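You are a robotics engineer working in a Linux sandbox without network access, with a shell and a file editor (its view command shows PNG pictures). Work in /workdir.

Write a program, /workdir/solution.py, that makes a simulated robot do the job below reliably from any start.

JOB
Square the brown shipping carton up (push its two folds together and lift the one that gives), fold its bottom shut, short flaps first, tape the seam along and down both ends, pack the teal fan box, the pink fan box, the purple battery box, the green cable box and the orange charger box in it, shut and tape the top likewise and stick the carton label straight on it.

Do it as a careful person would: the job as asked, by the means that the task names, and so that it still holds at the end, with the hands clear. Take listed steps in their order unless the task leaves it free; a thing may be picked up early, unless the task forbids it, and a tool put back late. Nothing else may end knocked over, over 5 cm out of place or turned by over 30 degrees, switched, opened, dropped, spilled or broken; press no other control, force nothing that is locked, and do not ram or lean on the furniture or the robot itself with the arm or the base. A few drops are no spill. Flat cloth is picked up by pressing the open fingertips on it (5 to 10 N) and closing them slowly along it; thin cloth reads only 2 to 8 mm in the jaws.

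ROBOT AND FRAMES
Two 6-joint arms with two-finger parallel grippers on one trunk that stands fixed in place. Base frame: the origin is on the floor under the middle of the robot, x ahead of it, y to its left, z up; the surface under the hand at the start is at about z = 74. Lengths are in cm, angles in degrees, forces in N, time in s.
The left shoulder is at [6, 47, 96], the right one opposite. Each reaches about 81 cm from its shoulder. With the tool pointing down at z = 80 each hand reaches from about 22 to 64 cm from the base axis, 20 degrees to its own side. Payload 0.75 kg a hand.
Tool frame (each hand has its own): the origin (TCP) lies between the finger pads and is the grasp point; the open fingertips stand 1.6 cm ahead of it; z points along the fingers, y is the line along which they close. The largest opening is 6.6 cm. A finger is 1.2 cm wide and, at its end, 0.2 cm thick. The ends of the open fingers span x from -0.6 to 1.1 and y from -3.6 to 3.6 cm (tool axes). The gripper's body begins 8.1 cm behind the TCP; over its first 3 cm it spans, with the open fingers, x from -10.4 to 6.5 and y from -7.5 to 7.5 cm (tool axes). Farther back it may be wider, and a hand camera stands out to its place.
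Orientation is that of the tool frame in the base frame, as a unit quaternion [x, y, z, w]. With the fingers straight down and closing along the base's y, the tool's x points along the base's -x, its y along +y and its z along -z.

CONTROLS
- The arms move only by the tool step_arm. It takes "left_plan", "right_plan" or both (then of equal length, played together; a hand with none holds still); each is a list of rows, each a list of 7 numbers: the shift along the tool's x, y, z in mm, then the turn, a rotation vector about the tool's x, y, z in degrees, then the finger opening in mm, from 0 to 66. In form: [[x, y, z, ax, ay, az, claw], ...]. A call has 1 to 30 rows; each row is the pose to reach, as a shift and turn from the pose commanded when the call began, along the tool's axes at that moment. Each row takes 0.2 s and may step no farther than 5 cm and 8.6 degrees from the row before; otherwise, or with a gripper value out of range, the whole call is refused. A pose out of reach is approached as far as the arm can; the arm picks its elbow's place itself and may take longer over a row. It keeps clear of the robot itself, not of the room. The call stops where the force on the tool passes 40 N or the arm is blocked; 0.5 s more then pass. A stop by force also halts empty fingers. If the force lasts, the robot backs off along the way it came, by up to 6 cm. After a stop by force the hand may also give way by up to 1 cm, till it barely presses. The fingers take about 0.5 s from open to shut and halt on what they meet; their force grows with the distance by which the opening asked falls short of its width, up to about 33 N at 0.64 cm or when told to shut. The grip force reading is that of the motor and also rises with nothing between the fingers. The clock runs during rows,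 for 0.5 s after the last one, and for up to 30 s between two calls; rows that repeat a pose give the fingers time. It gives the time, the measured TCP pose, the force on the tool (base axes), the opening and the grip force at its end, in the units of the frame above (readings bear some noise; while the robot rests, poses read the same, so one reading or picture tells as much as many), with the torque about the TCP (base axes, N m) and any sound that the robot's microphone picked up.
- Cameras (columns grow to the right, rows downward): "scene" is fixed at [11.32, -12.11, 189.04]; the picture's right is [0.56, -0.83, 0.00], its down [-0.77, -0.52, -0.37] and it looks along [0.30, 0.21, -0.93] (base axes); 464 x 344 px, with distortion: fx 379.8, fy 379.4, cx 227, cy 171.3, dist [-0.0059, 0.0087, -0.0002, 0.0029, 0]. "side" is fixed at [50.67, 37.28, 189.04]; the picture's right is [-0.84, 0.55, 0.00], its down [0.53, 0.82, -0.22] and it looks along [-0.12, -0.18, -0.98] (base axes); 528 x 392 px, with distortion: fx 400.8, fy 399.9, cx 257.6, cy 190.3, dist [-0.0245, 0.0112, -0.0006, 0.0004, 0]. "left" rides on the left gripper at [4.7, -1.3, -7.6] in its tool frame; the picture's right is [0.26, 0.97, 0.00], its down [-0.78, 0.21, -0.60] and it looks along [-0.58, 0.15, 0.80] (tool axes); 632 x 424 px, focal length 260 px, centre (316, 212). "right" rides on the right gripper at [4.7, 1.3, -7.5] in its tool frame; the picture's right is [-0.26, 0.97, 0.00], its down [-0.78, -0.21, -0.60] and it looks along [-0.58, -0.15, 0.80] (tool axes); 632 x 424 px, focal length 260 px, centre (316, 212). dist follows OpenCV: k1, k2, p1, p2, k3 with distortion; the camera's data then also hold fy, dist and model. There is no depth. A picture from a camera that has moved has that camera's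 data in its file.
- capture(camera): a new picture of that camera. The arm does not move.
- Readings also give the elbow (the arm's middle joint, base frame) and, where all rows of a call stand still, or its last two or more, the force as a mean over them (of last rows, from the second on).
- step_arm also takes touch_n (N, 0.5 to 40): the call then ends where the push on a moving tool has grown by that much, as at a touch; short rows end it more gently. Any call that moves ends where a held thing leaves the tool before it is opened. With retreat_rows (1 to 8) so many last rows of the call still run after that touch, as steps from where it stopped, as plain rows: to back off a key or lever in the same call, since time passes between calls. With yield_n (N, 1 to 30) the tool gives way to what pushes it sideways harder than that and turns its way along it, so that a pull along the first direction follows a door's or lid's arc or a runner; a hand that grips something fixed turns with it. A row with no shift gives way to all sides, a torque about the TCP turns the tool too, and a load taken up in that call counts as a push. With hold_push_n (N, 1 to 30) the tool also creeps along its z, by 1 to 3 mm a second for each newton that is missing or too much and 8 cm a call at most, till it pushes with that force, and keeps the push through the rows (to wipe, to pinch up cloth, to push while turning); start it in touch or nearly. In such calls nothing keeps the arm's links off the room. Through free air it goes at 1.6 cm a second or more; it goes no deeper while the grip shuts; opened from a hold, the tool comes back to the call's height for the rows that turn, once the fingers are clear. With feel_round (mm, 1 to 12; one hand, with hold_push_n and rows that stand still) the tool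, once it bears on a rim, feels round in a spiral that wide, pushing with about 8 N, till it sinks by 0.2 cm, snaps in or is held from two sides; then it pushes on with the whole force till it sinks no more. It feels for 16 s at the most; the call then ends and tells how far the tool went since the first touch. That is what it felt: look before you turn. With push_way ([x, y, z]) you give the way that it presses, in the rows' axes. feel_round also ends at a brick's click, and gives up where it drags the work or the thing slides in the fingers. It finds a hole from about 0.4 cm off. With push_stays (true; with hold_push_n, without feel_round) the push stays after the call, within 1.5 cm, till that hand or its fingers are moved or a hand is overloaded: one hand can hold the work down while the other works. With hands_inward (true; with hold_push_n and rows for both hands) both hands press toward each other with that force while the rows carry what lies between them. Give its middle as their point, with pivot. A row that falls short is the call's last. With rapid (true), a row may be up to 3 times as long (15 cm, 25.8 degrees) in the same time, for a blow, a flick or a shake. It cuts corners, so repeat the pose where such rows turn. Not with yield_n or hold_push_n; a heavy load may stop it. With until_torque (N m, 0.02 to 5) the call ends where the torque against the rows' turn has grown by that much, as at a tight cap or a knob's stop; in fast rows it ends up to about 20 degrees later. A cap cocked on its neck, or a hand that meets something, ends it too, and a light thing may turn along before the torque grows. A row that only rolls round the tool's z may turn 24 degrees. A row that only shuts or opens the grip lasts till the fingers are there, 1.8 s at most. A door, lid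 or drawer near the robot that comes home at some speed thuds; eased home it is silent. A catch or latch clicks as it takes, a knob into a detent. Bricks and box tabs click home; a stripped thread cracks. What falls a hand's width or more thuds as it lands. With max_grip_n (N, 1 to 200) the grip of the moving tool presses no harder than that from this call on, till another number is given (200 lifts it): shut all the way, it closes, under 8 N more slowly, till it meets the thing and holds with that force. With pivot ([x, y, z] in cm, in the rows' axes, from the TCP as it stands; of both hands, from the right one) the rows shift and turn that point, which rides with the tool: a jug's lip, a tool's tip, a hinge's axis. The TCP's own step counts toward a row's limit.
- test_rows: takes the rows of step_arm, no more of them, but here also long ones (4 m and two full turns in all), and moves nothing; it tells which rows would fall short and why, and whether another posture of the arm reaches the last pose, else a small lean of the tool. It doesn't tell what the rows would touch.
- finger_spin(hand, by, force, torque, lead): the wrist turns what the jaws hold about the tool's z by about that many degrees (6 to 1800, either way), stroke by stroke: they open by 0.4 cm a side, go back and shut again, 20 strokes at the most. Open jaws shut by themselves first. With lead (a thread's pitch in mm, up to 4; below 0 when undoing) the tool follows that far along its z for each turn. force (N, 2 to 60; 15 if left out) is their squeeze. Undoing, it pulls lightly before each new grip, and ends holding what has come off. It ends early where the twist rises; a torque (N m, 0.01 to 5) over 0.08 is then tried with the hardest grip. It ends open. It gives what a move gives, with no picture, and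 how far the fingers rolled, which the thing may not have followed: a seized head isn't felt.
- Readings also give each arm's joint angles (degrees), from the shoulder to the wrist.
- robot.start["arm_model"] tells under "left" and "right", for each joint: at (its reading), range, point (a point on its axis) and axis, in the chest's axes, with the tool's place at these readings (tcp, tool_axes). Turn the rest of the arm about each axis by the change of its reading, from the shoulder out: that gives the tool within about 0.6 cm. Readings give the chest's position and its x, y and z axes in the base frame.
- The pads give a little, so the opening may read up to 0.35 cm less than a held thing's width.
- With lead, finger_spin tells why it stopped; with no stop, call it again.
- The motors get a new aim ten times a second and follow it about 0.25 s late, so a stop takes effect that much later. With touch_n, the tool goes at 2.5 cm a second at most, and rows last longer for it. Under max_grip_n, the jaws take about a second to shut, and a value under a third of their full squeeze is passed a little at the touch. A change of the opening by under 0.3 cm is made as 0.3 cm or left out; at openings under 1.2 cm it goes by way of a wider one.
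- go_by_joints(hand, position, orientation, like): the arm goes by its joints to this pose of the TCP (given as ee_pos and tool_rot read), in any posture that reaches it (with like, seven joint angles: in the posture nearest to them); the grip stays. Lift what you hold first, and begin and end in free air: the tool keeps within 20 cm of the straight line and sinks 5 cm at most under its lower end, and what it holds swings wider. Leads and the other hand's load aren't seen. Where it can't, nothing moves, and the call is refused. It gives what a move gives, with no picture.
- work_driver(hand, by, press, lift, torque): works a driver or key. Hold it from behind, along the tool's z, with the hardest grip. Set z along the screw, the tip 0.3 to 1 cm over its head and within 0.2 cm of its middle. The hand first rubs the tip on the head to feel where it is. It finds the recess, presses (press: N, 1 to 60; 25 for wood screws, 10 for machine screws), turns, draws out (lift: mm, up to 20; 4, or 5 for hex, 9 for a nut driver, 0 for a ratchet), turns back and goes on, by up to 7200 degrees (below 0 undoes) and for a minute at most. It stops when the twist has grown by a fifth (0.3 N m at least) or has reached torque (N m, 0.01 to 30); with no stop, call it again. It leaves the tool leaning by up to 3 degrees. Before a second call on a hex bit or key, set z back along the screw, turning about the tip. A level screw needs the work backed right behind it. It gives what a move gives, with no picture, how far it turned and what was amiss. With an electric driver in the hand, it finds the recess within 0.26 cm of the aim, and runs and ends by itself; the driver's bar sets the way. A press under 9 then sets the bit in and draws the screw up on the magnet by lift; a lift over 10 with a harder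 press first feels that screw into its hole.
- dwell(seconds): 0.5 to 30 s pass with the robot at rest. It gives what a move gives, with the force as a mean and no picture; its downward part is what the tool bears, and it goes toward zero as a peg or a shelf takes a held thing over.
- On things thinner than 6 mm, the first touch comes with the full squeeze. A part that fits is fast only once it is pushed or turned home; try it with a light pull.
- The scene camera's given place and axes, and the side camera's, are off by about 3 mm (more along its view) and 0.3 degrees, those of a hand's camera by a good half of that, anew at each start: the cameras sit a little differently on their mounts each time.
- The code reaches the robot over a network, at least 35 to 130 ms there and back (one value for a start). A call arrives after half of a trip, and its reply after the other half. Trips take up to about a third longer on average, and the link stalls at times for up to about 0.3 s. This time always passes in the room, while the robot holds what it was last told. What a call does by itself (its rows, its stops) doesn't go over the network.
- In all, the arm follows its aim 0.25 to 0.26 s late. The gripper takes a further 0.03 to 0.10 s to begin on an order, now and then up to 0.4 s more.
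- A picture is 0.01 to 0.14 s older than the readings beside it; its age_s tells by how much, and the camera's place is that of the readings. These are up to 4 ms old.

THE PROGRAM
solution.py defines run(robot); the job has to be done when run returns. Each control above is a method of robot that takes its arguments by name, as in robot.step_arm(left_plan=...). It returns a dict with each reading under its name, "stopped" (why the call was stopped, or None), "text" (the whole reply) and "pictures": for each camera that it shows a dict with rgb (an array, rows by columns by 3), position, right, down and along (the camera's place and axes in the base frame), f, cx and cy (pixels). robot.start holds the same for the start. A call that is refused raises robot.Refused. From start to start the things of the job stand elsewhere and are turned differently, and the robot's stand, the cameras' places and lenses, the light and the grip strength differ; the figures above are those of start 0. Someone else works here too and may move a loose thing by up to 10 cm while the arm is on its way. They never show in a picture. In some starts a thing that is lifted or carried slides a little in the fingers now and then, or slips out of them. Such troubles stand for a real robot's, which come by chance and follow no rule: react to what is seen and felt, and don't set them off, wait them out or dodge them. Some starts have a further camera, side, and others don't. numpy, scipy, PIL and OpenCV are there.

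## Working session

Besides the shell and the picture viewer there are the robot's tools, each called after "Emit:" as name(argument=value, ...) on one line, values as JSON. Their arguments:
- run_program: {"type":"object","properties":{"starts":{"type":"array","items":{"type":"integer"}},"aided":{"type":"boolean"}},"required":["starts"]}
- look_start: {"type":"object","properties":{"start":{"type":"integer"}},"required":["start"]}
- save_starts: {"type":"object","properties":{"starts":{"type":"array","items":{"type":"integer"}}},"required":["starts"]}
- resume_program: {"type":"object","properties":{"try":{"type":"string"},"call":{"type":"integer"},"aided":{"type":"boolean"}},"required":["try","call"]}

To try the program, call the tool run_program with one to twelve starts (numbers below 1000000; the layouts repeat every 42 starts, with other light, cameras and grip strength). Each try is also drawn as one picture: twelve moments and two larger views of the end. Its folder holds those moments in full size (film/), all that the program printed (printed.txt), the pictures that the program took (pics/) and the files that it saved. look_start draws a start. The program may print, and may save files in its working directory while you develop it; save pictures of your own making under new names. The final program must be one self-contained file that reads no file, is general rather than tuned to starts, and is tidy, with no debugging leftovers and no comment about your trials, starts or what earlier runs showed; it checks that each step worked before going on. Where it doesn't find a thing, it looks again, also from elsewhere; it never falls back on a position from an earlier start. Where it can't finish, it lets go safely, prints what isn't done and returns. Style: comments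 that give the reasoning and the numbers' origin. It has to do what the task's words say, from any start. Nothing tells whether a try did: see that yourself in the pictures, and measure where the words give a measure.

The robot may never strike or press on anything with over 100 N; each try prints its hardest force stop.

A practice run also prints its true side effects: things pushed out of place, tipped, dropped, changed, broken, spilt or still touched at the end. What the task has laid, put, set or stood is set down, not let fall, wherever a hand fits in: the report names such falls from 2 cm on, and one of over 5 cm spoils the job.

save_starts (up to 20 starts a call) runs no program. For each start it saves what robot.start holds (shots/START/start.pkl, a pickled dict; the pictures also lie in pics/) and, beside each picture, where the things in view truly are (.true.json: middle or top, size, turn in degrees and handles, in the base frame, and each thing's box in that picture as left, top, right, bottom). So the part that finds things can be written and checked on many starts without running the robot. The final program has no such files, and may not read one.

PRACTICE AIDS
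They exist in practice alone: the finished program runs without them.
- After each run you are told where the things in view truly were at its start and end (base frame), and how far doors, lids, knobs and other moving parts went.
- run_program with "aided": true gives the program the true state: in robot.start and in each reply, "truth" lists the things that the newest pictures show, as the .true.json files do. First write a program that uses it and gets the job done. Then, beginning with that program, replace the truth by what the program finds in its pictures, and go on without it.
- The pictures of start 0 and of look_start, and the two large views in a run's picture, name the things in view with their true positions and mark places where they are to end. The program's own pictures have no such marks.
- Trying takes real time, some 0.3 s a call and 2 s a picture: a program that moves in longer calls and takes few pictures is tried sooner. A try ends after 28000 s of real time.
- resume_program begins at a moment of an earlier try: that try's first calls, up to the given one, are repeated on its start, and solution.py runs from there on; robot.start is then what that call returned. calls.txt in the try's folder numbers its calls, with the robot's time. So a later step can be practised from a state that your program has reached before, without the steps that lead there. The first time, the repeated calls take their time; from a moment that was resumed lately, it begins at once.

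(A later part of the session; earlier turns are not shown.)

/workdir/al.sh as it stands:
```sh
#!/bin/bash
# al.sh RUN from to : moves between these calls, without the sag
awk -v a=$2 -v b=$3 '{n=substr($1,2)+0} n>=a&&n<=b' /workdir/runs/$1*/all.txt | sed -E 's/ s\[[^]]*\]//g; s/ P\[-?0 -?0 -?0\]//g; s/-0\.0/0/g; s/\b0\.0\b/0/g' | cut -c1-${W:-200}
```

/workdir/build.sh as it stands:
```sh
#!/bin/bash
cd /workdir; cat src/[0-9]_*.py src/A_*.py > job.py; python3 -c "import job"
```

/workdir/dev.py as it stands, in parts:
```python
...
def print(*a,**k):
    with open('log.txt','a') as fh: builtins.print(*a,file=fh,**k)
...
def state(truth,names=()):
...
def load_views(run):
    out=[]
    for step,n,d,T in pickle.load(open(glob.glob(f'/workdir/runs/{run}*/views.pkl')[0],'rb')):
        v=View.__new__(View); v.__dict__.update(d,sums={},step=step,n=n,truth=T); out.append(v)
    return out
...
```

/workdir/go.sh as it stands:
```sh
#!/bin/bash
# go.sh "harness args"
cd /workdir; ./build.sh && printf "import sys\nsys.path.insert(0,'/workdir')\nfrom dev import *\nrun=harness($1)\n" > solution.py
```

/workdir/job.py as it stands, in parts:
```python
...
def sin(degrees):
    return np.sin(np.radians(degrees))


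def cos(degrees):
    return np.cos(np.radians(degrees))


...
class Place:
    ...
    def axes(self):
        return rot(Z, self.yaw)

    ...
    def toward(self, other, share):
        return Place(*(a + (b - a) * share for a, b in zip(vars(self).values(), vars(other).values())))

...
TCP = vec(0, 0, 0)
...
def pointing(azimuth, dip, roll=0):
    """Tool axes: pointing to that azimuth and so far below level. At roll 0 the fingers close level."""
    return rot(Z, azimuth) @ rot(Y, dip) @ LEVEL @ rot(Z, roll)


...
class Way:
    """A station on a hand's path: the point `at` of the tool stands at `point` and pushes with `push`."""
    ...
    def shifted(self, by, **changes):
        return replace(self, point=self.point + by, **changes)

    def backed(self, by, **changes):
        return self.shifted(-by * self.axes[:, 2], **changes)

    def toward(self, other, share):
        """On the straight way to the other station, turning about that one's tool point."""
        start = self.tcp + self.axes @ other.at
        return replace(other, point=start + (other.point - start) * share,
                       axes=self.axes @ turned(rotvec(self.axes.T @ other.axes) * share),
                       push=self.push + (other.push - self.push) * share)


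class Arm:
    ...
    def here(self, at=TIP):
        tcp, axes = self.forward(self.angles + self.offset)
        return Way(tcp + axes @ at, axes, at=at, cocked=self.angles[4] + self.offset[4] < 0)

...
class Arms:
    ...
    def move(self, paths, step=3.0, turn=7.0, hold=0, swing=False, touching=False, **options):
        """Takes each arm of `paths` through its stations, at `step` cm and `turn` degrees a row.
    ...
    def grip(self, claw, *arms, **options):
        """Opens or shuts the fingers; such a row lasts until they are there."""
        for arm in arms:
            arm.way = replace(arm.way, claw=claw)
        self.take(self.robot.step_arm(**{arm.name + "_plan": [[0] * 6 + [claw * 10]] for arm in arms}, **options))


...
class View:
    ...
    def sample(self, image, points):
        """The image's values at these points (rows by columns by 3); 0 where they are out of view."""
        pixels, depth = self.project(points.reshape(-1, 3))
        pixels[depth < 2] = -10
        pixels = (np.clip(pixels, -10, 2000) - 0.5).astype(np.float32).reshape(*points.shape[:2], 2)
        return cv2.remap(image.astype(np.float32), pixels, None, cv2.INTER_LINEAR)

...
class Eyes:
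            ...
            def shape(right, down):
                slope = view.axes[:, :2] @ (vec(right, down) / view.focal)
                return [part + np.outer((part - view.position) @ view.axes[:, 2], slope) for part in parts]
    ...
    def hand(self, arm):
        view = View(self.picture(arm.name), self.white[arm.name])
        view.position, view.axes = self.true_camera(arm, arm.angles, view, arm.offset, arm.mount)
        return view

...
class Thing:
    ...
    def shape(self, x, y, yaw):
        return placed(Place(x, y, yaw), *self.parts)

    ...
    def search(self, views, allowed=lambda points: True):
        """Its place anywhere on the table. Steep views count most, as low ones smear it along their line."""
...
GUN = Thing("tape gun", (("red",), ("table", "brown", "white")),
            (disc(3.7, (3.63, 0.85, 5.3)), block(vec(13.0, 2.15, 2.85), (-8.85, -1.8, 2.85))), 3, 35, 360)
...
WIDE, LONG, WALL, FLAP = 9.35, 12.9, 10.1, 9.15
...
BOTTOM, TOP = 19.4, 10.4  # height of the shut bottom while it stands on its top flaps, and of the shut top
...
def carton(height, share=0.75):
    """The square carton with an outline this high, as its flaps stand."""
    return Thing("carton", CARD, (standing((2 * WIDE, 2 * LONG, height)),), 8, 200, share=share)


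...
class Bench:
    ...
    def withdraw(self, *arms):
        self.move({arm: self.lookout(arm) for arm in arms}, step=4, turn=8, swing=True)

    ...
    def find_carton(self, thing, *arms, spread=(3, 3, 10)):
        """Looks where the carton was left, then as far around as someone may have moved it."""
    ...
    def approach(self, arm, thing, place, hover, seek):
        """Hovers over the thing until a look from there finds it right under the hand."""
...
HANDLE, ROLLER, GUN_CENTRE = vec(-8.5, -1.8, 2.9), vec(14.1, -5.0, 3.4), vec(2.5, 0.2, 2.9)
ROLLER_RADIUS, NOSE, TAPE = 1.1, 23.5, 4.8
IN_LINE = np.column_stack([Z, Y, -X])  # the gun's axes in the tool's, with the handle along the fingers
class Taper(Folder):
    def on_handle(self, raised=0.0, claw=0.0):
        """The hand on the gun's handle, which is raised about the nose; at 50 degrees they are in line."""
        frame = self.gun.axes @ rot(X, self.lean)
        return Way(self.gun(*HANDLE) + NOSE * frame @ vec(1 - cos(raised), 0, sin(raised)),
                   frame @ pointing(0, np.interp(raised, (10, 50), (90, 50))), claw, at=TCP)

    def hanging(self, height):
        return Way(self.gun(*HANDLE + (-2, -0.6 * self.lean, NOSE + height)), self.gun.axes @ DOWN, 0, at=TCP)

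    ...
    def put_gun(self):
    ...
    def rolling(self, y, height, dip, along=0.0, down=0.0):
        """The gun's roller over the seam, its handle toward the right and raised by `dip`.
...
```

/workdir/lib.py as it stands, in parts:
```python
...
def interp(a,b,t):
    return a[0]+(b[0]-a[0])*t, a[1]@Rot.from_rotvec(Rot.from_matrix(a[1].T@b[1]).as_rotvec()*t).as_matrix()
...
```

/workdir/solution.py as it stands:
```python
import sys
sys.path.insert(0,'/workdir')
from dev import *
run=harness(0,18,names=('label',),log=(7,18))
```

View /tmp/a.png

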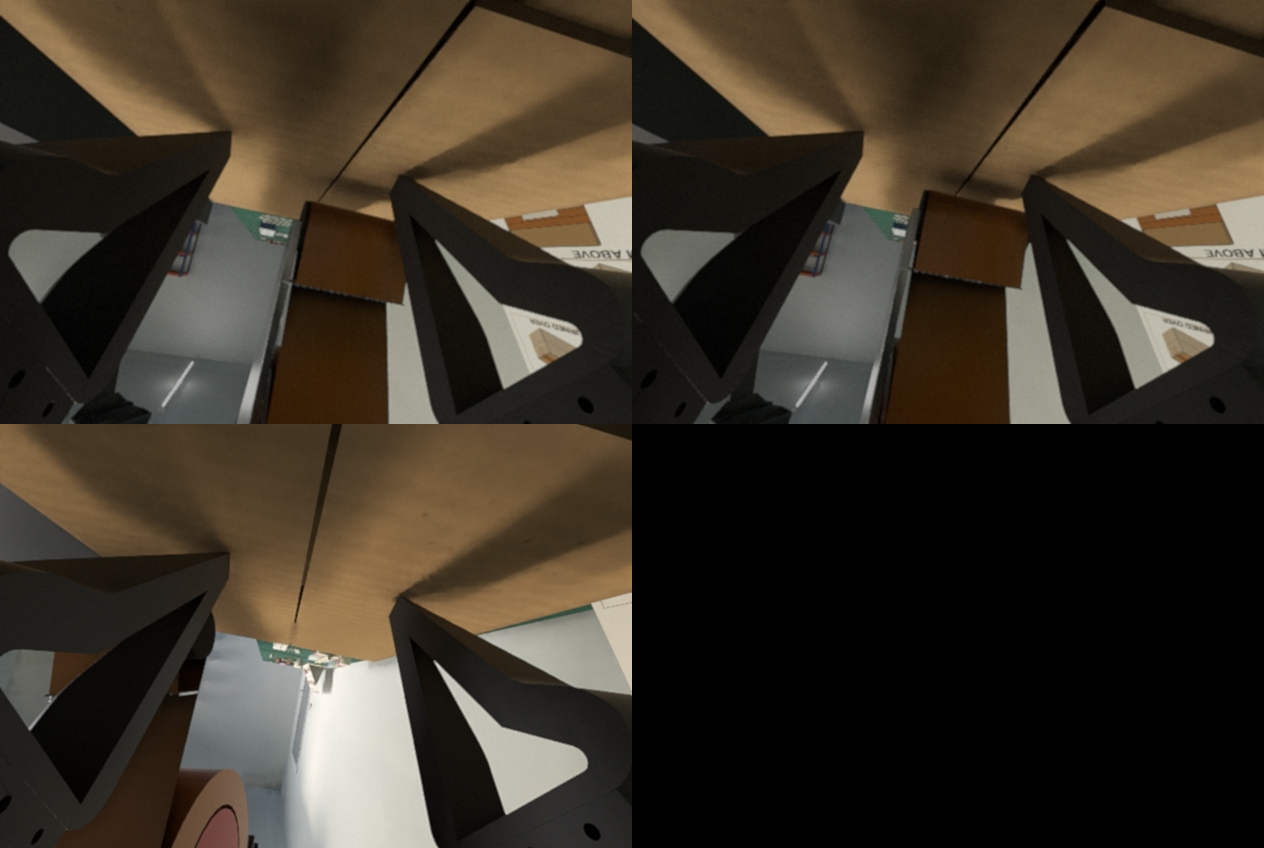

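```bash
cd /workdir; cat > /tmp/v.py <<'E'
import sys; sys.path.insert(0,'/workdir')
from dev import *
for run,lo,hi in (('129_start8',380,402),('129_start8',120,150),('129_start7',105,121),('129_start4',92,104)):
    for v in load_views(run):
        if lo<=v.n<=hi and v.rgb.shape[1]==632: builtins.print(run,v.n,state(v.truth,('gun',)))
E
python3 /tmp/v.py; ./al.sh 129_start8 378 402; grep -h "gun" -A12 runs/129_start8/../../start0/pics/000_scene.true.json 2>/dev/null | head -40
```

```text
129_start8 389 C[29.5 4.9 79.2]92/90 btf90 ftf90 gun[39.7 1.6 100.7]89/89 roller[39.8 7.4 86.9]47 ltf90 rtf90
129_start8 394 C[29.6 5.0 79.2]92/90 btf90 ftf90 gun[39.3 1.8 100.4]88/89 roller[39.5 7.4 86.5]49 ltf90 rtf90
129_start8 396 C[29.6 5.0 79.2]92/90 btf90 ftf90 gun[39.1 1.8 100.5]88/89 roller[39.3 7.2 86.6]49 ltf90 rtf90
129_start8 398 C[29.6 5.0 79.2]92/90 btf90 ftf90 gun[39.0 1.8 100.4]88/90 roller[39.2 7.2 86.5]49 ltf90 rtf90
129_start8 124 C[28.0 5.2 88.1]-84/90 ftf-6 gun[35.6 3.1 108.8]93/90 roller[35.4 7.8 94.6]52
129_start8 129 C[28.0 5.2 88.1]-84/90 ftf-6 gun[36.3 2.8 109.1]94/90 roller[35.9 7.9 95.1]50
129_start8 134 C[28.0 5.2 88.1]-84/90 ftf-6 gun[36.4 2.8 109.2]92/90 roller[36.2 8.0 95.2]50
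129_start7 106 C[23.7 3.5 88.1]-87/90
129_start7 108 C[23.7 3.5 88.1]-87/90 gun[46.5 -24.1 76.9]2/0 roller[59.4 -23.7 69.3]11
129_start7 117 C[23.9 3.6 88.2]-87/90 ftf8 gun[30.3 1.7 109.8]113/100 roller[27.8 7.5 96.2]45
129_start4 92 C[24.6 4.6 88.2]-86/90 ftf8
129_start4 94 C[24.6 4.6 88.2]-86/90 gun[35.4 -26.1 76.9]10/0 roller[48.1 -23.9 69.3]11
129_start4 104 C[25.6 5.1 88.2]-84/90 ftf3 gun[35.3 2.8 109.5]95/91 roller[34.8 8.8 95.8]47
#380 take_gun:1367 R p[32.6 -29.4 77.0] e[0.1 0.1 0.1] F[1 -1 2] o5.54
#381 take_gun:1368 R p[32.7 -29.5 77.0] e[0.2 0.1 0.1] F[2 1 8] o2.16
#382 take_gun:1370 R p[40.9 -28.1 94.7] e[-0.5 -0.3 -0.7] F[-3 -2 -3] o2.16
#383 take_gun:1372 R p[30.9 -29.9 104.5] e[0.3 -0.1 0.1] F[-3 -1 -6] o2.16
#384 aim_gun:1415 R p[38.7 -15.5 92.3] e[-0.2 -0.1 0.3] F[-4 0 -6] o2.16
#385 aim_gun:1417 R p[39.0 6.8 88.4] e[0.6 -0.8 -0.1] F[-5 -12 -3] o2.19
#390 aim_gun:1417 R p[38.5 7.4 88.3] e[0.1 -0.2 -0.2] F[-4 -12 -4] o2.19
#395 aim_gun:1417 R p[38.5 7.5 88.5] e[0.1 0 0] F[-3 -14 -4] o2.21
#397 aim_gun:1417 R p[38.3 7.6 88.4] e[-0.1 0 -0.1] F[-2 -13 -4] o2.23
```

```bash
cd /workdir; cat > /tmp/v.py <<'E'
import sys; sys.path.insert(0,'/workdir')
from dev import *
last=None
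for v in load_views('129_start6'):
    s=state(v.truth)
    if 340<=v.n<=400 and s!=last: builtins.print(v.n,s); last=s
E
python3 /tmp/v.py; ./al.sh 129_start6 356 376; grep -n "== 1[23]" runs/129_start6/log.txt | cut -c1-150; grep -il "someone\|moved" runs/*/*.txt | head; ls runs/129_start6
```

```text
341 C[29.3 3.5 79.2]91/90 btf-1 ftf2
361 C[29.1 3.6 79.2]91/90 btf-1 ftf2
384 C[29.4 -1.5 79.2]90/90 btf-1 ftf2 ltf33 rtf1
#356 stow:1612 L p[38.3 9.6 76.5] e[0 -0.1 0.3] F[2 -1 2] o4.72
#357 stow:1613 L p[38.1 9.7 77.6] e[-0.2 0.1 -0.7] F[1 -0 -4] o4.91
#358 stow:1614 L p[38.2 7.4 95.6] e[-0.2 -0.3 -0.5] F[0 0 -3] o4.91
#364 crease_short_flaps:1270 L p[37.8 20.3 96.1] e[0 0.4 -0.6] F[-4 2 -1] o0.00 R p[38.6 -12.3 96.5] e[0.1 -0.2 -0.2] F[-4 -2 0] o0.00
#365 crease_short_flaps:1271 L p[39.0 10.1 83.6] e[1.0 0 1.2] F[-3 9 19] o0.00 R p[38.3 -1.5 83.0] e[0 0.7 0.6] F[0 3 6] o0.00
#367 crease_short_flaps:1274 L p[38.1 11.7 89.2] e[0.2 -0.3 -0.5] F[-0 0 -3] o0.00 R p[38.3 -4.2 89.2] e[-0.1 0 -0.5] F[-0 1 -3] o0.00
#368 fold_long_flaps:1291 L p[42.1 12.6 93.5] e[0.1 0.2 0.5] F[1 -1 2] o0.00 R p[34.4 -11.9 94.5] e[0.4 -0.1 0.4] F[3 2 -2] o6.59
#369 fold_long_flaps:1292 L p[41.9 12.2 89.2] e[-0.1 -0.2 0.2] F[1 1 1] o0.00 R p[33.8 -7.0 88.5] e[-0.1 -0.2 0] F[-2 -5 2] o6.59
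#370 fold_long_flaps:1294 L p[41.8 12.3 84.6] e[0 0 0] F[2 -0 -3] o0.00 R p[32.2 -4.9 88.8] e[0 0 0] F[2 3 1] o6.59
#375 back_off:1754 L p[41.8 12.3 84.9] e[0.1 0 0.3] F[3 -1 -3] o0.61
#376 back_off:1756 L p[42.0 18.8 90.3] e[0.3 -0.1 0.8] F[5 -2 -2] o0.61
61:== 12 packing the green box: call 336 t=540 cpu=0 carton 38.4 3.9 0 | C[29.3 3.5 79.2]91/90 btf-1 carton[40.7 -39.2 81.5]-80/0 ftf2
64:== 13 packing the orange box: call 358 t=576 cpu=0 carton 38.4 3.9 0 | C[29.1 3.6 79.2]91/90 btf-1 carton[40.7 -39.2 81.5]-80/0 ftf2
runs/039_start13/printed.txt
runs/059_start13/printed.txt
runs/115_start101/printed.txt
all.txt
calls.txt
ck1.pkl
ck10.pkl
ck11.pkl
ck12.pkl
ck13.pkl
ck14.pkl
ck15.pkl
ck16.pkl
ck2.pkl
ck3.pkl
ck4.pkl
ck5.pkl
ck6.pkl
ck7.pkl
ck8.pkl
ck9.pkl
fail374.png
fail482.png
fail496.png
fail510.png
film
film.png
log.txt
pics
printed.txt
solution.py
views.pkl
```

```bash
cd /workdir; grep -i "someone\|moved" runs/*/printed.txt | cut -c1-260; cat runs/129_start6/printed.txt | tail -5 | cut -c1-600
```

```text
runs/039_start13/printed.txt:Refused: row 1 steps farther than a row can; nothing moved
runs/059_start13/printed.txt:Refused: row 1 steps farther than a row can; nothing moved
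runs/115_start101/printed.txt:it found no way there; nothing moved
runs/115_start101/printed.txt:it found no way there; nothing moved
runs/115_start101/printed.txt:it found no way there; nothing moved
runs/115_start101/printed.txt:it found no way there; nothing moved
```

View /workdir/runs/129_start6/fail374.png

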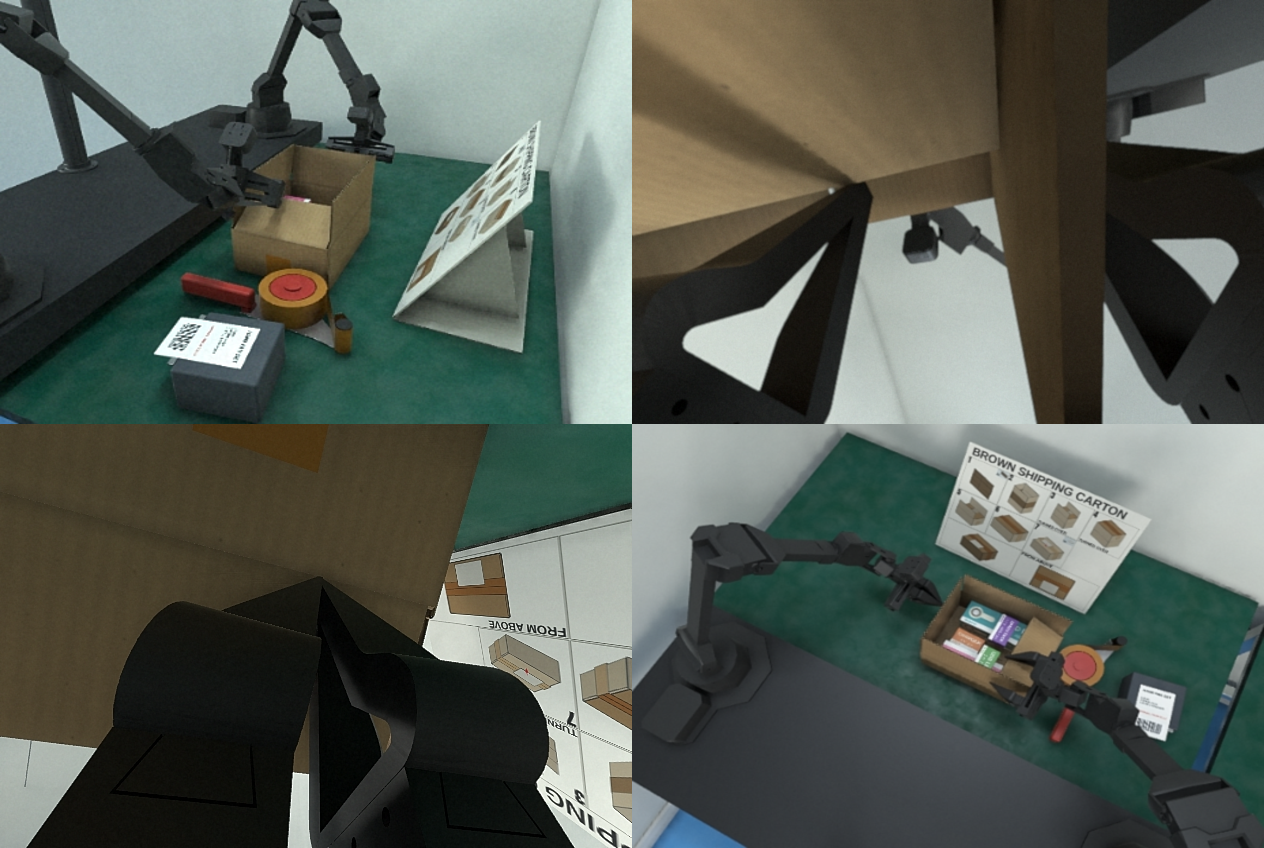

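```bash
cd /workdir; cat > strips.py <<'E'
import sys,re,glob
for d in sorted(sum((glob.glob(f'/workdir/runs/{r}*') for r in sys.argv[1:]),[])):
    L=[l for l in open(d+'/all.txt')]; S=[l.strip()[6:] for l in open(d+'/log.txt') if l.startswith('strip')]
    grp=[];cur=[]
    for l in L:
        if ' roll:' in l: cur.append(l)
        elif cur and 'touch' not in l and 'lay_strip' not in l:
            if len(cur)>4: grp.append(cur)
            cur=[]
    for g,s in zip(grp,S):
        o=[]
        for l in g[1:-1]:
            e=re.search(r'e\[([^]]*)\]',l).group(1); F=re.search(r'F\[([^]]*)\]',l).group(1).split()
            o.append(f"{e.replace('-0.0','0').replace('0.0','0')}/{F[1]},{F[2]}")
        print(d[-10:],g[0].split()[0],' | '.join(o),s.replace("'",'').replace('rip','r').replace('snap','S').replace(' ',''))
E
python3 strips.py 120 129 | head -24
```

```text
120_start4 #102 0.2 -0.2 0.2/3,8 | -0.2 -0.2 -0.2/1,7 | 0.1 -0.5 -0.5/-0,-3 | -0.1 -0.3 -0.1/-9,0 | -0.1 -0.2 -0.1/-9,1 | 0.1 0 0.6/-9,2 [r,r,r,r][r,,S]
120_start4 #169 0.1 -0.5 0.2/6,6 | -0.1 -0.6 -0.2/1,4 | 0 -0.5 -0.5/1,-3 | -0.1 -0.1 0.1/-8,1 | -0.4 0 0/-7,0 | -0.3 0.4 0.7/-7,-2 [r,r,r,r,r][r,,S]
120_start4 #355 0.4 -0.1 0.2/3,8 | 0.1 0.1 -0.2/2,8 | 0.5 -0.6 -0.6/1,-2 | 0.2 -0.3 -0.4/-8,1 | 0.1 -0.3 -0.4/-8,0 | -1.1 1.1 0/-3,-5 [r,r,r,r][r,S,r,S]
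120_start4 #422 -0.2 -0.3 0.2/4,5 | 0 -0.2 -0.1/2,4 | 0.2 -0.4 -0.1/1,-2 | 0.4 -0.3 0.1/-12,3 | 0.3 -0.3 0/-10,1 | -1.0 0.8 0/-2,-6 [r,r,r,r][r,S,r,S]
129_start4 #105 -2.1 1.4 0.1/4,7 | -1.6 1.3 -0.2/3,4 | -1.0 1.1 -0.3/0,-2 | 2.2 0.2 2.4/-26,18 | 2.4 0.3 2.7/-28,18 | 1.8 2.3 4.4/-16,21 [r,r,r,r,r][r,,S]
129_start5 #106 -1.7 0.8 -0.1/4,6 | -1.3 0.8 -0.4/2,2 | -0.9 0.9 -0.2/1,-2 | 1.1 0.8 2.4/-20,14 | 2.3 0.4 2.6/-25,16 | 0 3.0 4.9/-19,24 [r,r,r,r][r,,rS]
129_start5 #170 0 -0.4 0/4,5 | -0.3 -0.4 -0.4/1,3 | 0.1 -0.3 0.1/0,-2 | 0.9 0.4 2.1/-16,11 | -1.0 1.3 1.2/-1,-2 | -1.1 1.1 0.3/-2,-7 [r,r,r,r][r,,S]
129_start6 #139 0.1 -0.5 0.2/4,5 | -0.2 -1.4 -1.0/-1,-6 | 0 -0.6 -0.2/0,-1 | -0.6 0.3 0.4/-7,-0 | -0.6 0.3 0.4/-7,1 | -0.5 0.9 0.7/-4,-4 [r,r,r,r][r,r,S]
129_start6 #208 0.3 -0.5 0.2/4,5 | 0 -1.0 -0.1/3,2 | 0.4 -0.8 0.2/0,-3 | -0.1 0 0.7/-5,-0 | 0.2 -0.2 0.5/-9,1 | 0.3 0.3 0.8/-8,0 [r,r,r,r,r][r,,S]
129_start6 #421 0.2 -0.2 0.2/3,7 | 0.2 -1.3 -0.7/-2,2 | 0.2 -0.7 -0.4/1,-5 | -0.1 0.3 0.3/-4,-1 | -0.2 0.3 0.3/-4,0 | -1.0 1.2 0/-2,-5 [r,r,r,r][,,S,rS]
129_start6 #453 0.4 -0.3 0.3/3,7 | 0.1 0 -0.3/2,7 | 0.2 -0.6 -0.6/2,-4 | -0.1 0.2 -0.2/-5,0 | 0 0.1 -0.2/-4,-1 | -0.6 1.5 0.1/-2,-7 [r,r,r,r][r,S,r,S]
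129_start8 #135 0.1 -0.2 0.4/4,7 | 0.2 -0.8 -0.2/-2,4 | 0.3 -0.6 -0.1/0,-2 | -0.2 0.3 0.5/-5,-0 | -0.4 0.3 0.4/-6,-0 | -0.2 0.4 0.5/-7,-1 [r,r,r][r,r,S]
129_start8 #203 0.1 -0.5 0.4/4,7 | 0.1 -0.5 0/3,3 | 0.3 -0.6 0/-0,-2 | 0 0.1 0.7/-7,1 | -0.2 -0.1 0.1/-10,1 | 0.1 0.3 1.0/-8,0 [r,r,r,r,r][r,,S]
129_start9 #154 -0.5 0 0.1/4,6 | -0.4 -0.2 -0.4/2,1 | -0.1 0 0/0,-2 | 1.8 0 2.3/-19,12 | 3.5 -0.8 3.2/-26,17 | 3.0 0.9 5.2/-19,24 [r,r,r,r][r,,S]
129_start9 #223 0.1 -0.6 0.4/4,5 | 0.1 -0.8 -0.1/1,3 | 0.3 -0.7 0.2/1,-2 | -0.3 0.3 0.7/-5,-0 | -0.1 0.1 0.6/-8,0 | 0.1 0.4 1.0/-7,0 [r,r,r,r][r,,S]
```

```bash
cd /workdir; cat > unroll.py <<'E'
import sys; sys.path.insert(0,'/workdir')
from dev import *
def unroll(v,c,top,side=-1):
    s=np.arange(-12.9,22.9,0.1); x=np.arange(-5,5,0.1)
    pts=np.array([[c(xx,side*min(ss,LONG),top-max(ss-LONG,0)) for ss in s] for xx in x])
    return np.dstack([v.sample(v.rgb[...,k],pts) for k in range(3)]).astype(np.uint8), v.sample(v.tan,pts)
if __name__=='__main__':
    rows=[]
    for d in sorted(sum((glob.glob(f'runs/{r}*') for r in sys.argv[1:]),[])):
        V=load_views(d[5:])
        for step,top in ((4,BOTTOM),(6,BOTTOM),(15,TOP),(17,TOP)):
            try: J=pickle.load(open(f'{d}/ck{step+1}.pkl','rb'))
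            except Exception: continue
            v=[v for v in V if v.step==step][-1]
            im,tan=unroll(v,J.carton,top)
            I=Image.fromarray(np.hstack([im,np.dstack([(np.clip(tan,0,1)*255).astype(np.uint8)]*3)])); ImageDraw.Draw(I).text((2,2),f'{d[5:]} {step}',fill=(255,255,0)); rows.append(I)
    W=Image.new('RGB',(720*2,102*-(-len(rows)//2)))
    for k,I in enumerate(rows): W.paste(I,(k%2*720,k//2*102))
    W.save('/tmp/a.png')
E
python3 unroll.py 120_start4 129
```

```text
(no output)
```

View /tmp/a.png

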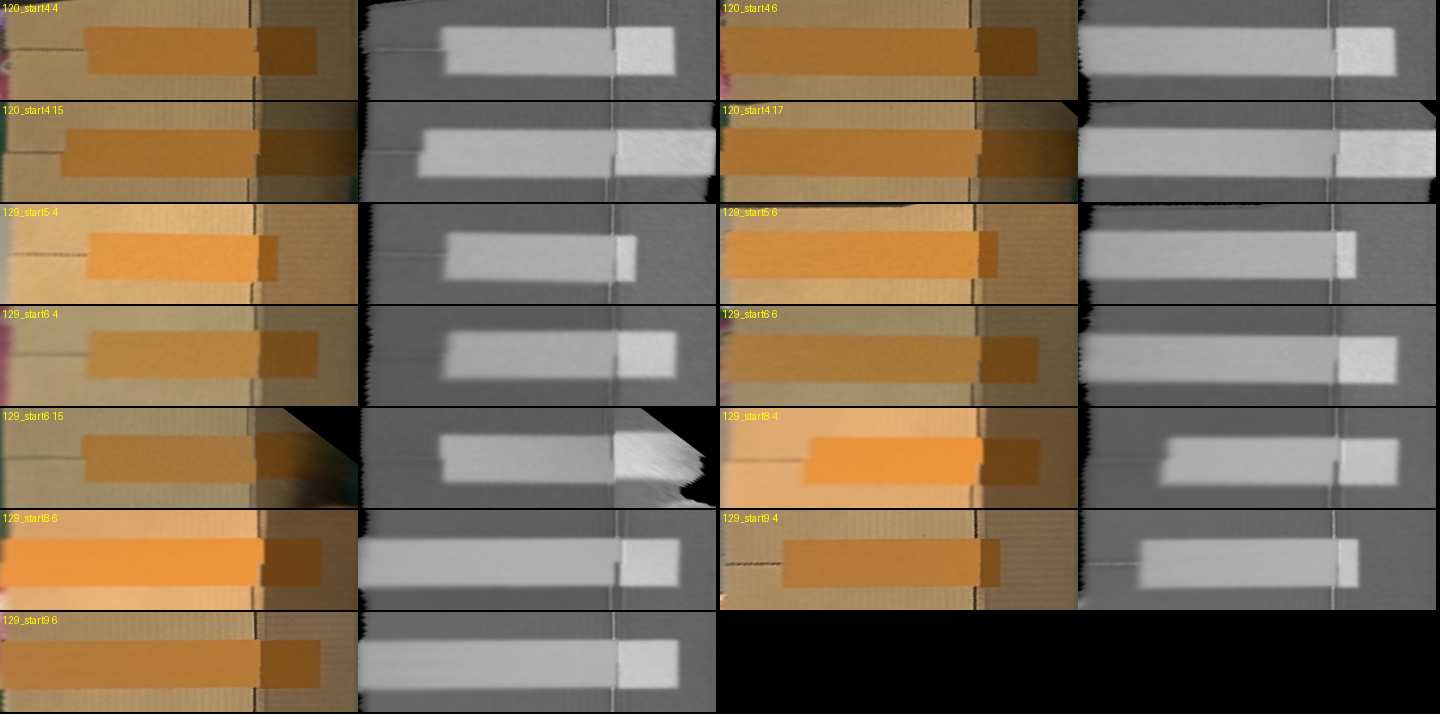

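```bash
cd /workdir; python3 -c "
from PIL import Image
W=Image.new('RGB',(1264,848))
for k,f in enumerate(['129_start4/fail120.png','129_start7/fail121.png','129_start8/fail402.png']):
    im=Image.open('runs/'+f); W.paste(im.crop((632,0,1264,424)),(k%2*632,k//2*424))
W.paste(Image.open('runs/129_start7/fail121.png').crop((0,0,632,424)),(632,424))
W.save('/tmp/a.png')"; cat src/9_label.py | head -110
```

```text
# ---------------------------------------------------------------------------------------------
# The label
# ---------------------------------------------------------------------------------------------

HELD = LABEL_SIZE[0] / 2 - 1.6  # from its middle to the fingertips, within the 2.4 cm that overhang the feeder
LABEL_ASIDE = 4.6  # from the seam to its middle: the leaflet shows it centred on a long flap
STUCK_LABEL = replace(LABEL, paint=(("white",), ("table", "brown")), parts=(block(LABEL_SIZE, (0, 0, TOP)),))


class Labeller(Packer):

    def take_label(self):
        """Pinches its free end, as level as the tape gun and the robot's base plate allow, and peels it off."""
        right = self.right

        def hover(label):
            self.label = label
            return right.reaching(looking(label(0, 0, LABEL_HEIGHT), label.axes @ DOWN, 24))

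        def station(dip, claw, back=0.0, height=0.0):
            return Way(self.label(-HELD - back, 0, LABEL_HEIGHT + height), self.label.axes @ pointing(0, dip, 90), claw,
                       cocked=True)

        def cost(dip):
            way = station(dip, 3, 3)
            if any(right.solve(station(dip, 3, back, height), spare=2) is None for back, height in ((0, 0), (3, 8))):
                return np.inf
            return dip + 30 * max(1 - clearance(way.tcp, way.axes, BASE + gun_blocks(self.gun)), 0)

        self.approach(right, LABEL, self.label, hover, self.seek_label)
        dip = min(range(25, 56, 5), key=cost)
        self.move({right: station(dip, 3, 3, 8)}, swing=True)
        self.move({right: station(dip, 3, 3)}, step=2)
        self.arms.settle(right, within=0.12)
        # The hand rises as it shuts, or the upper fingertip would come down on the feeder's edge.
        self.move({right: [station(dip, 3), station(dip, 1.8, 0, 0.3), station(dip, 0, 0, 0.9)]}, step=1, hold=4, touching=True)
        self.move({right: [station(dip, 0, 0.5, 2), station(dip, 0, 3, 6)]}, step=0.7)
        self.move({right: station(25, 0, 5, 14)}, step=1.5)

    def over_flap(self, height, back=0.0, claw=0.0):
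        """The label's held end over its place. At a dip of 25 degrees the lower finger lies almost flat."""
        twist = rot(Y, self.twist)
        return Way(self.carton(LABEL_ASIDE, -HELD - back, TOP + height), self.carton.axes @ pointing(90, 25, 90) @ twist.T,
                   claw, cocked=True)

    def aim_label(self):
        """Holds the label over the carton and turns it straight; tells whether there is one in the fingers."""
        def shape(along, across, twist, droop):
            axes = self.carton.axes @ rot(Z, 90) @ rot(Y, droop) @ rot(Z, twist)
            return [self.right.here().point + (block(LABEL_SIZE) + (HELD + along, across, 0)) @ axes.T]

        self.twist = 0.0
        self.move({self.right: self.over_flap(9),
                   self.left: looking(self.carton(LABEL_ASIDE, 0, TOP + 5), pointing(-90, 70), 22)}, swing=True)
        for _ in range(3):
            self.arms.settle(self.right)
            views = [self.eyes.hand(self.left)]
            numbers = fit(views, STUCK_LABEL.paint, shape, (0, 0, 0, 39), (1, 1.5, 20, 5))
            share, area = evidence(views, STUCK_LABEL.paint, shape(*numbers))
            print('label', np.round(numbers, 1), share, area)
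            if share < 0.7 or area < 40:
                return False
            if abs(numbers[2]) < 2:
                break
            self.twist += numbers[2]
            self.move({self.right: self.over_flap(9)})
        return True

    def stick_label(self):
        """The free end goes down first. The left hand holds it there while the right one draws away, then smooths it."""
        left, right = self.both

        def pressing(y, height, claw, down=0.0):
            return Way(self.carton(LABEL_ASIDE, y, TOP + height), self.carton.axes @ pointing(-90, 65), claw, -down * Z)

        for _ in range(3):
            self.take_label()
            if self.aim_label():
                break
            self.withdraw(*self.both)
        else:
            raise Trouble("the label does not come off its feeder")
        self.move({right: self.over_flap(0.6)}, step=0.8, touching=True)
        self.move({left: pressing(3, 4, 4)}, swing=True)
        self.move({left: pressing(3, 0, 4, 8)}, step=1)
        self.move({right: [self.over_flap(1, 0, 1), self.over_flap(1, 1.5, 1), self.over_flap(1.2, 4, 1),
                           self.over_flap(8, 8, 1)]}, step=0.7)
        self.withdraw(right)
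        for claw in (0.8, 3.2, 5.6):
            for end in (-5.1, 5.1):
                self.move({left: [replace(left.way.shifted(1.2 * Z), push=0 * Z), pressing(-end / 4, 1.2, claw),
                                  pressing(-end / 4, 0, claw, 7), pressing(end, 0, claw, 7)]}, step=0.8)
        self.move({left: pressing(5, 5, OPEN)})
        self.withdraw(left)
        self.check_label()

    def check_label(self):
        views = self.find_carton(carton(TOP), *self.both)
        label = STUCK_LABEL.refine(views, self.carton.moved(LABEL_ASIDE, 0, 90))
        print('stuck', label and (self.carton.local(label()), wrap(label.yaw - self.carton.yaw - 90, 180)))
        if label is None or abs(wrap(label.yaw - self.carton.yaw - 90, 180)) > 6:
            raise Trouble("the label does not lie straight on the carton")
```

View /tmp/a.png

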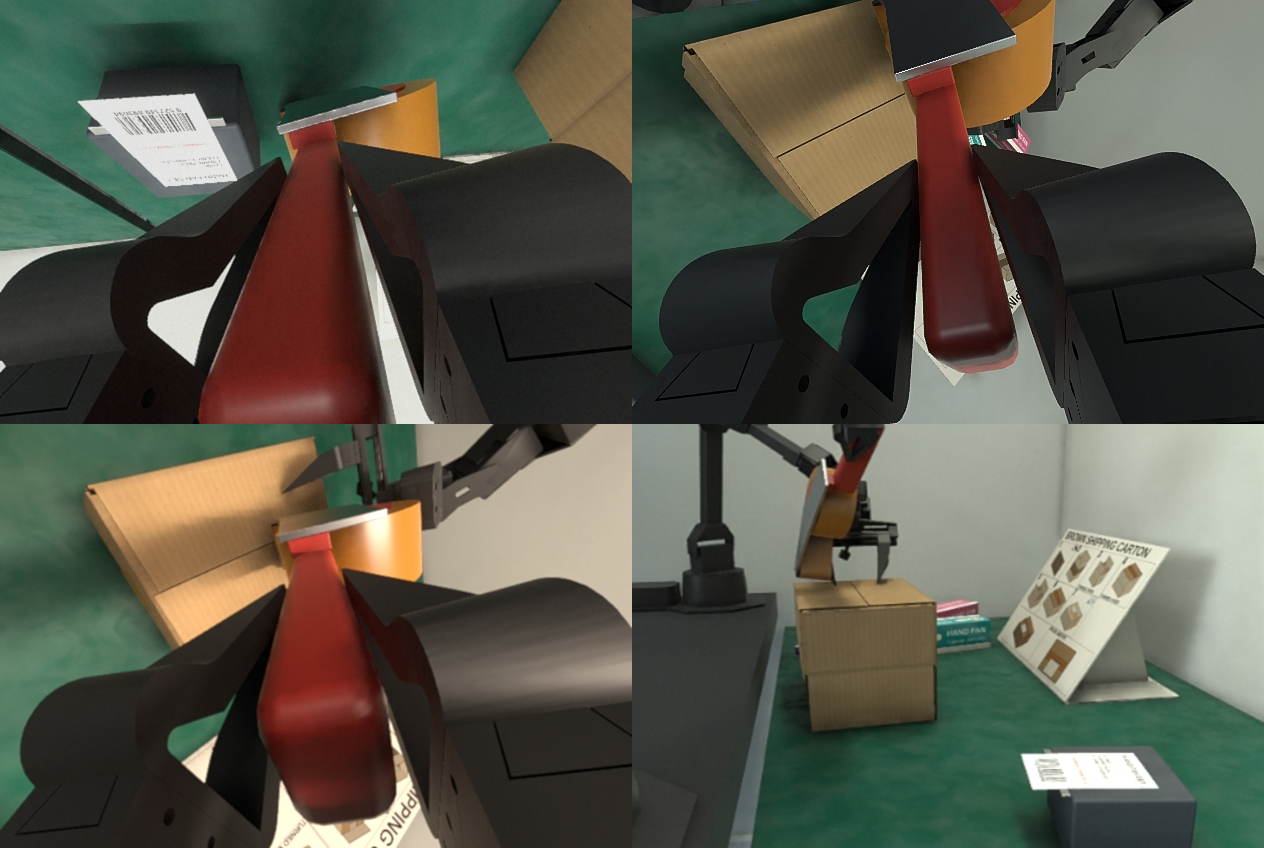

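```bash
cd /workdir; cat > exp1.py <<'E'
from dev import *
def true_gun(P):
    for t in P.truth:
        if 'gun' in t['name'] and 'handles' in t: return t
def custom(J,P):
    right=J.right; out=[]
    def shot(tag):
        v=J.eyes.hand(right); w=right.here(TCP); t=true_gun(P)
        out.append((tag,{k:x for k,x in vars(v).items() if k not in('masks','sums','hsv')},w.point,w.axes,t))
        if t:
            d=np.array(t['centre'])-np.array(t['handles'][0]); l=d@w.axes; h=(np.array(t['handles'][0])-w.point)@w.axes
            print(tag,'twist %.1f rock %.1f'%(np.degrees(np.arctan2(l[0],l[2])),np.degrees(np.arctan2(l[1],l[2]))),'handle',f(h,2),'o',right.opening,'grip',P.last['right_grasp_force'])
    J.withdraw(right); J.find_carton(carton(BOTTOM),right)
    for trial in range(2):
        def hover(gun):
            J.gun=gun; J.lean=0
            return J.on_handle(claw=5.6).backed(11)
        J.approach(right,GUN,J.gun,hover,J.seek_gun)
        J.move({right:J.on_handle(claw=5.6)},step=1.5); J.arms.grip(0,right)
        J.move({right:[J.on_handle(a) for a in range(4,53,4)]},step=2,turn=5); shot('raised')
        right.load=4.5,IN_LINE@(GUN_CENTRE-HANDLE)
        if trial==0:
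            J.move({right:J.on_handle(50).toward(J.hanging(4),0.5).shifted(1.5*Z)},step=1.5,turn=4); shot('mid')
        else:
            for a in (58,66,74,82):
                x=np.interp(a,(50,90),(NOSE*(1-cos(50)),-2))
                J.move({right:Way(J.gun(HANDLE[0]+x,HANDLE[1],NOSE*sin(a)+2.9*cos(a)),J.gun.axes@pointing(0,a),0,at=TCP)},step=1.5,turn=4,touching=True); shot(f'a{a}')
        J.move({right:J.hanging(4)},step=1.5,turn=4); shot('hanging')
        J.twist=0
        J.move({right:J.rolling(-20,BOTTOM+5,50)},swing=True); shot('beside')
        J.move({right:J.rolling(-3,BOTTOM+4,45)}); shot('over')
        J.move({right:J.rolling(-23,BOTTOM+4,70)}); shot('back')
        J.put_gun()
    pickle.dump(out,open('gunshots.pkl','wb'))
E
./go.sh "4,4,ckpt='129_start7',custom=__import__('exp1').custom"
```

```text
(no output)
```

Emit:
resume_program(try="129_start7", call=102, aided=true)

```text
start 7: the program ran to its end; ended at 261 s after 59 calls; force stops 0; side effects: set carton back bottom is still touched; set carton front bottom is still touched; picture: runs/130_start7/film.png
truly, at the start (base frame, cm): brown shipping carton middle [41.4, 12.4, 74.2], turned -86.0 degrees; teal fan box middle [52.4, 32.3, 77.3], turned -166.0 degrees; brown shipping carton inside top [37.0, 12.1, 83.3], turned -86.0 degrees; pink fan box middle [55.6, 47.8, 77.3], turned 38.0 degrees; purple battery box middle [26.2, 32.5, 75.2], turned -29.0 degrees; green cable box middle [27.1, 44.6, 75.2], turned 77.0 degrees; orange charger box middle [38.2, 51.6, 75.7], turned -105.0 degrees; carton label middle [51.1, -40.2, 81.5], turned -101.0 degrees; brown shipping carton front bottom flap middle [31.8, 11.7, 74.2], turned to 0.0 degrees (shut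 90.0, open 0.0); brown shipping carton back bottom flap middle [33.2, -6.2, 75.2], turned to 0.0 degrees (shut 90.0, open 0.0); brown shipping carton left bottom flap middle [31.9, 15.2, 74.9], turned to 0.0 degrees (shut 90.0, open 0.0); brown shipping carton right bottom flap middle [33.9, -9.7, 74.5], turned to -0.0 degrees (shut 90.0, open 0.0); brown shipping carton back wall middle [42.8, -5.5, 75.2], turned to 178.0 degrees (shut 90.0, open 0.0); brown shipping carton left wall middle [41.1, 15.9, 74.9], turned to 2.0 degrees (shut 90.0, open 0.0); brown shipping carton front top flap middle [51.0, 13.2, 74.2], turned to 0.0 degrees (shut 90.0, open 0.0); brown shipping carton left top flap middle [50.4, 16.7, 74.9], turned to 0.0 degrees (shut 90.0, open 0.0)
truly, at the end (base frame, cm): brown shipping carton middle [23.9, 3.8, 88.1], turned -88.0 degrees; teal fan box middle [52.5, 32.3, 77.3], turned -166.0 degrees; brown shipping carton inside top [33.1, 4.2, 92.6], turned -88.0 degrees; pink fan box middle [55.6, 47.8, 77.3], turned 38.0 degrees; purple battery box middle [26.2, 32.5, 75.2], turned -29.0 degrees; green cable box middle [27.1, 44.6, 75.2], turned 77.0 degrees; orange charger box middle [38.2, 51.6, 75.7], turned -105.0 degrees; carton label middle [51.1, -40.2, 81.5], turned -101.0 degrees; brown shipping carton left bottom flap middle [32.8, 12.5, 92.8], turned to 90.0 degrees (shut 90.0, open 0.0); brown shipping carton back bottom flap middle [37.7, 4.7, 93.2], turned to 90.3 degrees (shut 90.0, open 0.0); brown shipping carton front bottom flap middle [28.5, 4.0, 93.2], turned to 90.3 degrees (shut 90.0, open 0.0); brown shipping carton left wall middle [32.6, 17.0, 88.1], turned to 91.0 degrees (shut 90.0, open 0.0); brown shipping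 carton back wall middle [42.3, 4.9, 88.1], turned to 89.0 degrees (shut 90.0, open 0.0); brown shipping carton right bottom flap middle [33.3, -3.8, 92.8], turned to 90.0 degrees (shut 90.0, open 0.0); red tape gun middle [46.0, -23.4, 76.9], turned 3.0 degrees; brown shipping carton left top flap middle [32.6, 17.0, 78.9], turned to 0.0 degrees (shut 90.0, open 0.0)
truly, parts that move: brown shipping carton front bottom flap turns from 90 (shut) to 0 (open) degrees: 0 at the start, 0 to 90.3 on the way, 90.3 at the end; brown shipping carton back bottom flap turns from 90 (shut) to 0 (open) degrees: 0 at the start, -1.4 to 90.3 on the way, 90.3 at the end; brown shipping carton left bottom flap turns from 90 (shut) to 0 (open) degrees: 0 at the start, 0 to 110.1 on the way, 90 at the end; brown shipping carton right bottom flap turns from 90 (shut) to 0 (open) degrees: -0 at the start, -0 to 110.7 on the way, 90 at the end; brown shipping carton back wall turns from 90 (shut) to 0 (open) degrees: 178 at the start, 45.2 to 178 on the way, 89 at the end; brown shipping carton left wall turns from 90 (shut) to 0 (open) degrees: 2 at the start, 2 to 134.8 on the way, 91 at the end; brown shipping carton front top flap turns from 90 (shut) to 0 (open) degrees: 0 at the start, -1.4 to 10.2 on the way, 10.2 at the end; brown shipping carton left top flap turns from 90 (shut) to 0 (open) degrees: 0 at the start, 0 to 0 on the way, 0 at the end
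```

```bash
cd /workdir; cat runs/130*/log.txt | cut -c1-200
```

```text
resumed, hands off by 0.01 C[23.7 3.5 88.1]-87/90
approach tape gun [ 46.7 -23.4   2.3] [ 46.8 -23.3   3.5]
raised twist 3.0 rock 10.1 handle -0.45 -0.64 0.09 o 2.2 grip 26.9
mid twist 13.3 rock 10.7 handle -0.22 -0.55 0.38 o 2.16 grip 27.4
hanging twist 13.2 rock 10.6 handle -0.06 -0.46 0.76 o 2.16 grip 26.9
beside twist 12.5 rock 10.5 handle 0.04 -0.17 0.42 o 2.16 grip 26.5
over twist 12.8 rock 9.5 handle -0.24 -0.12 0.53 o 2.16 grip 26.8
back twist 12.9 rock 9.5 handle 0.03 -0.39 0.55 o 2.16 grip 26.9
   ! 126 {'stopped in row 13 (right hand)': 'the force on the tool changed by as much as was asked; the c'} [('33.9 10.6 96.2', '1 -1 4'), ('38.0 -26.3 77.0', '1 1 0')]
   ! 127 {'stopped in row 2 (right hand)': 'the force on the tool changed by as much as was asked; the c'} [('33.9 10.6 96.3', '0 0 4'), ('38.0 -26.3 76.9', '1 1 -1')]
approach tape gun [ 46.8 -23.3   3.5] [ 46.7 -23.    3.6]
raised twist 0.5 rock 9.6 handle -0.10 -0.55 -0.19 o 2.16 grip 27.0
a58 twist 2.0 rock 10.2 handle -0.06 -0.60 -0.17 o 2.16 grip 27.0
a66 twist 2.4 rock 9.9 handle 0.04 -0.47 -0.04 o 2.16 grip 27.1
a74 twist 2.7 rock 10.1 handle 0.11 -0.45 0.03 o 2.16 grip 27.4
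a82 twist 0.5 rock 9.8 handle 0.28 -0.50 0.12 o 2.16 grip 26.7
hanging twist 1.1 rock 10.0 handle 0.32 -0.46 0.20 o 2.16 grip 27.4
beside twist 0.8 rock 9.8 handle 0.38 -0.19 -0.03 o 2.16 grip 26.5
over twist 0.7 rock 9.9 handle 0.11 -0.12 0.07 o 2.16 grip 27.1
back twist 0.4 rock 9.8 handle 0.40 -0.39 0.06 o 2.16 grip 26.4
   ! 156 {'stopped in row 12 (right hand)': 'the force on the tool changed by as much as was asked; the c'} [('33.9 10.7 96.1', '0 1 4'), ('37.9 -26.0 77.3', '1 1 0')]
   ! 157 {'stopped in row 2 (right hand)': 'the force on the tool changed by as much as was asked; the c'} [('34.1 10.7 96.2', '-1 1 3'), ('37.8 -26.0 77.1', '1 2 -0')]
   ! 158 {'stopped in row 3 (right hand)': 'the force on the tool changed by as much as was asked; the c'} [('34.1 10.7 96.3', '-0 1 5'), ('37.8 -26.0 77.1', '0 -0 0')]
```

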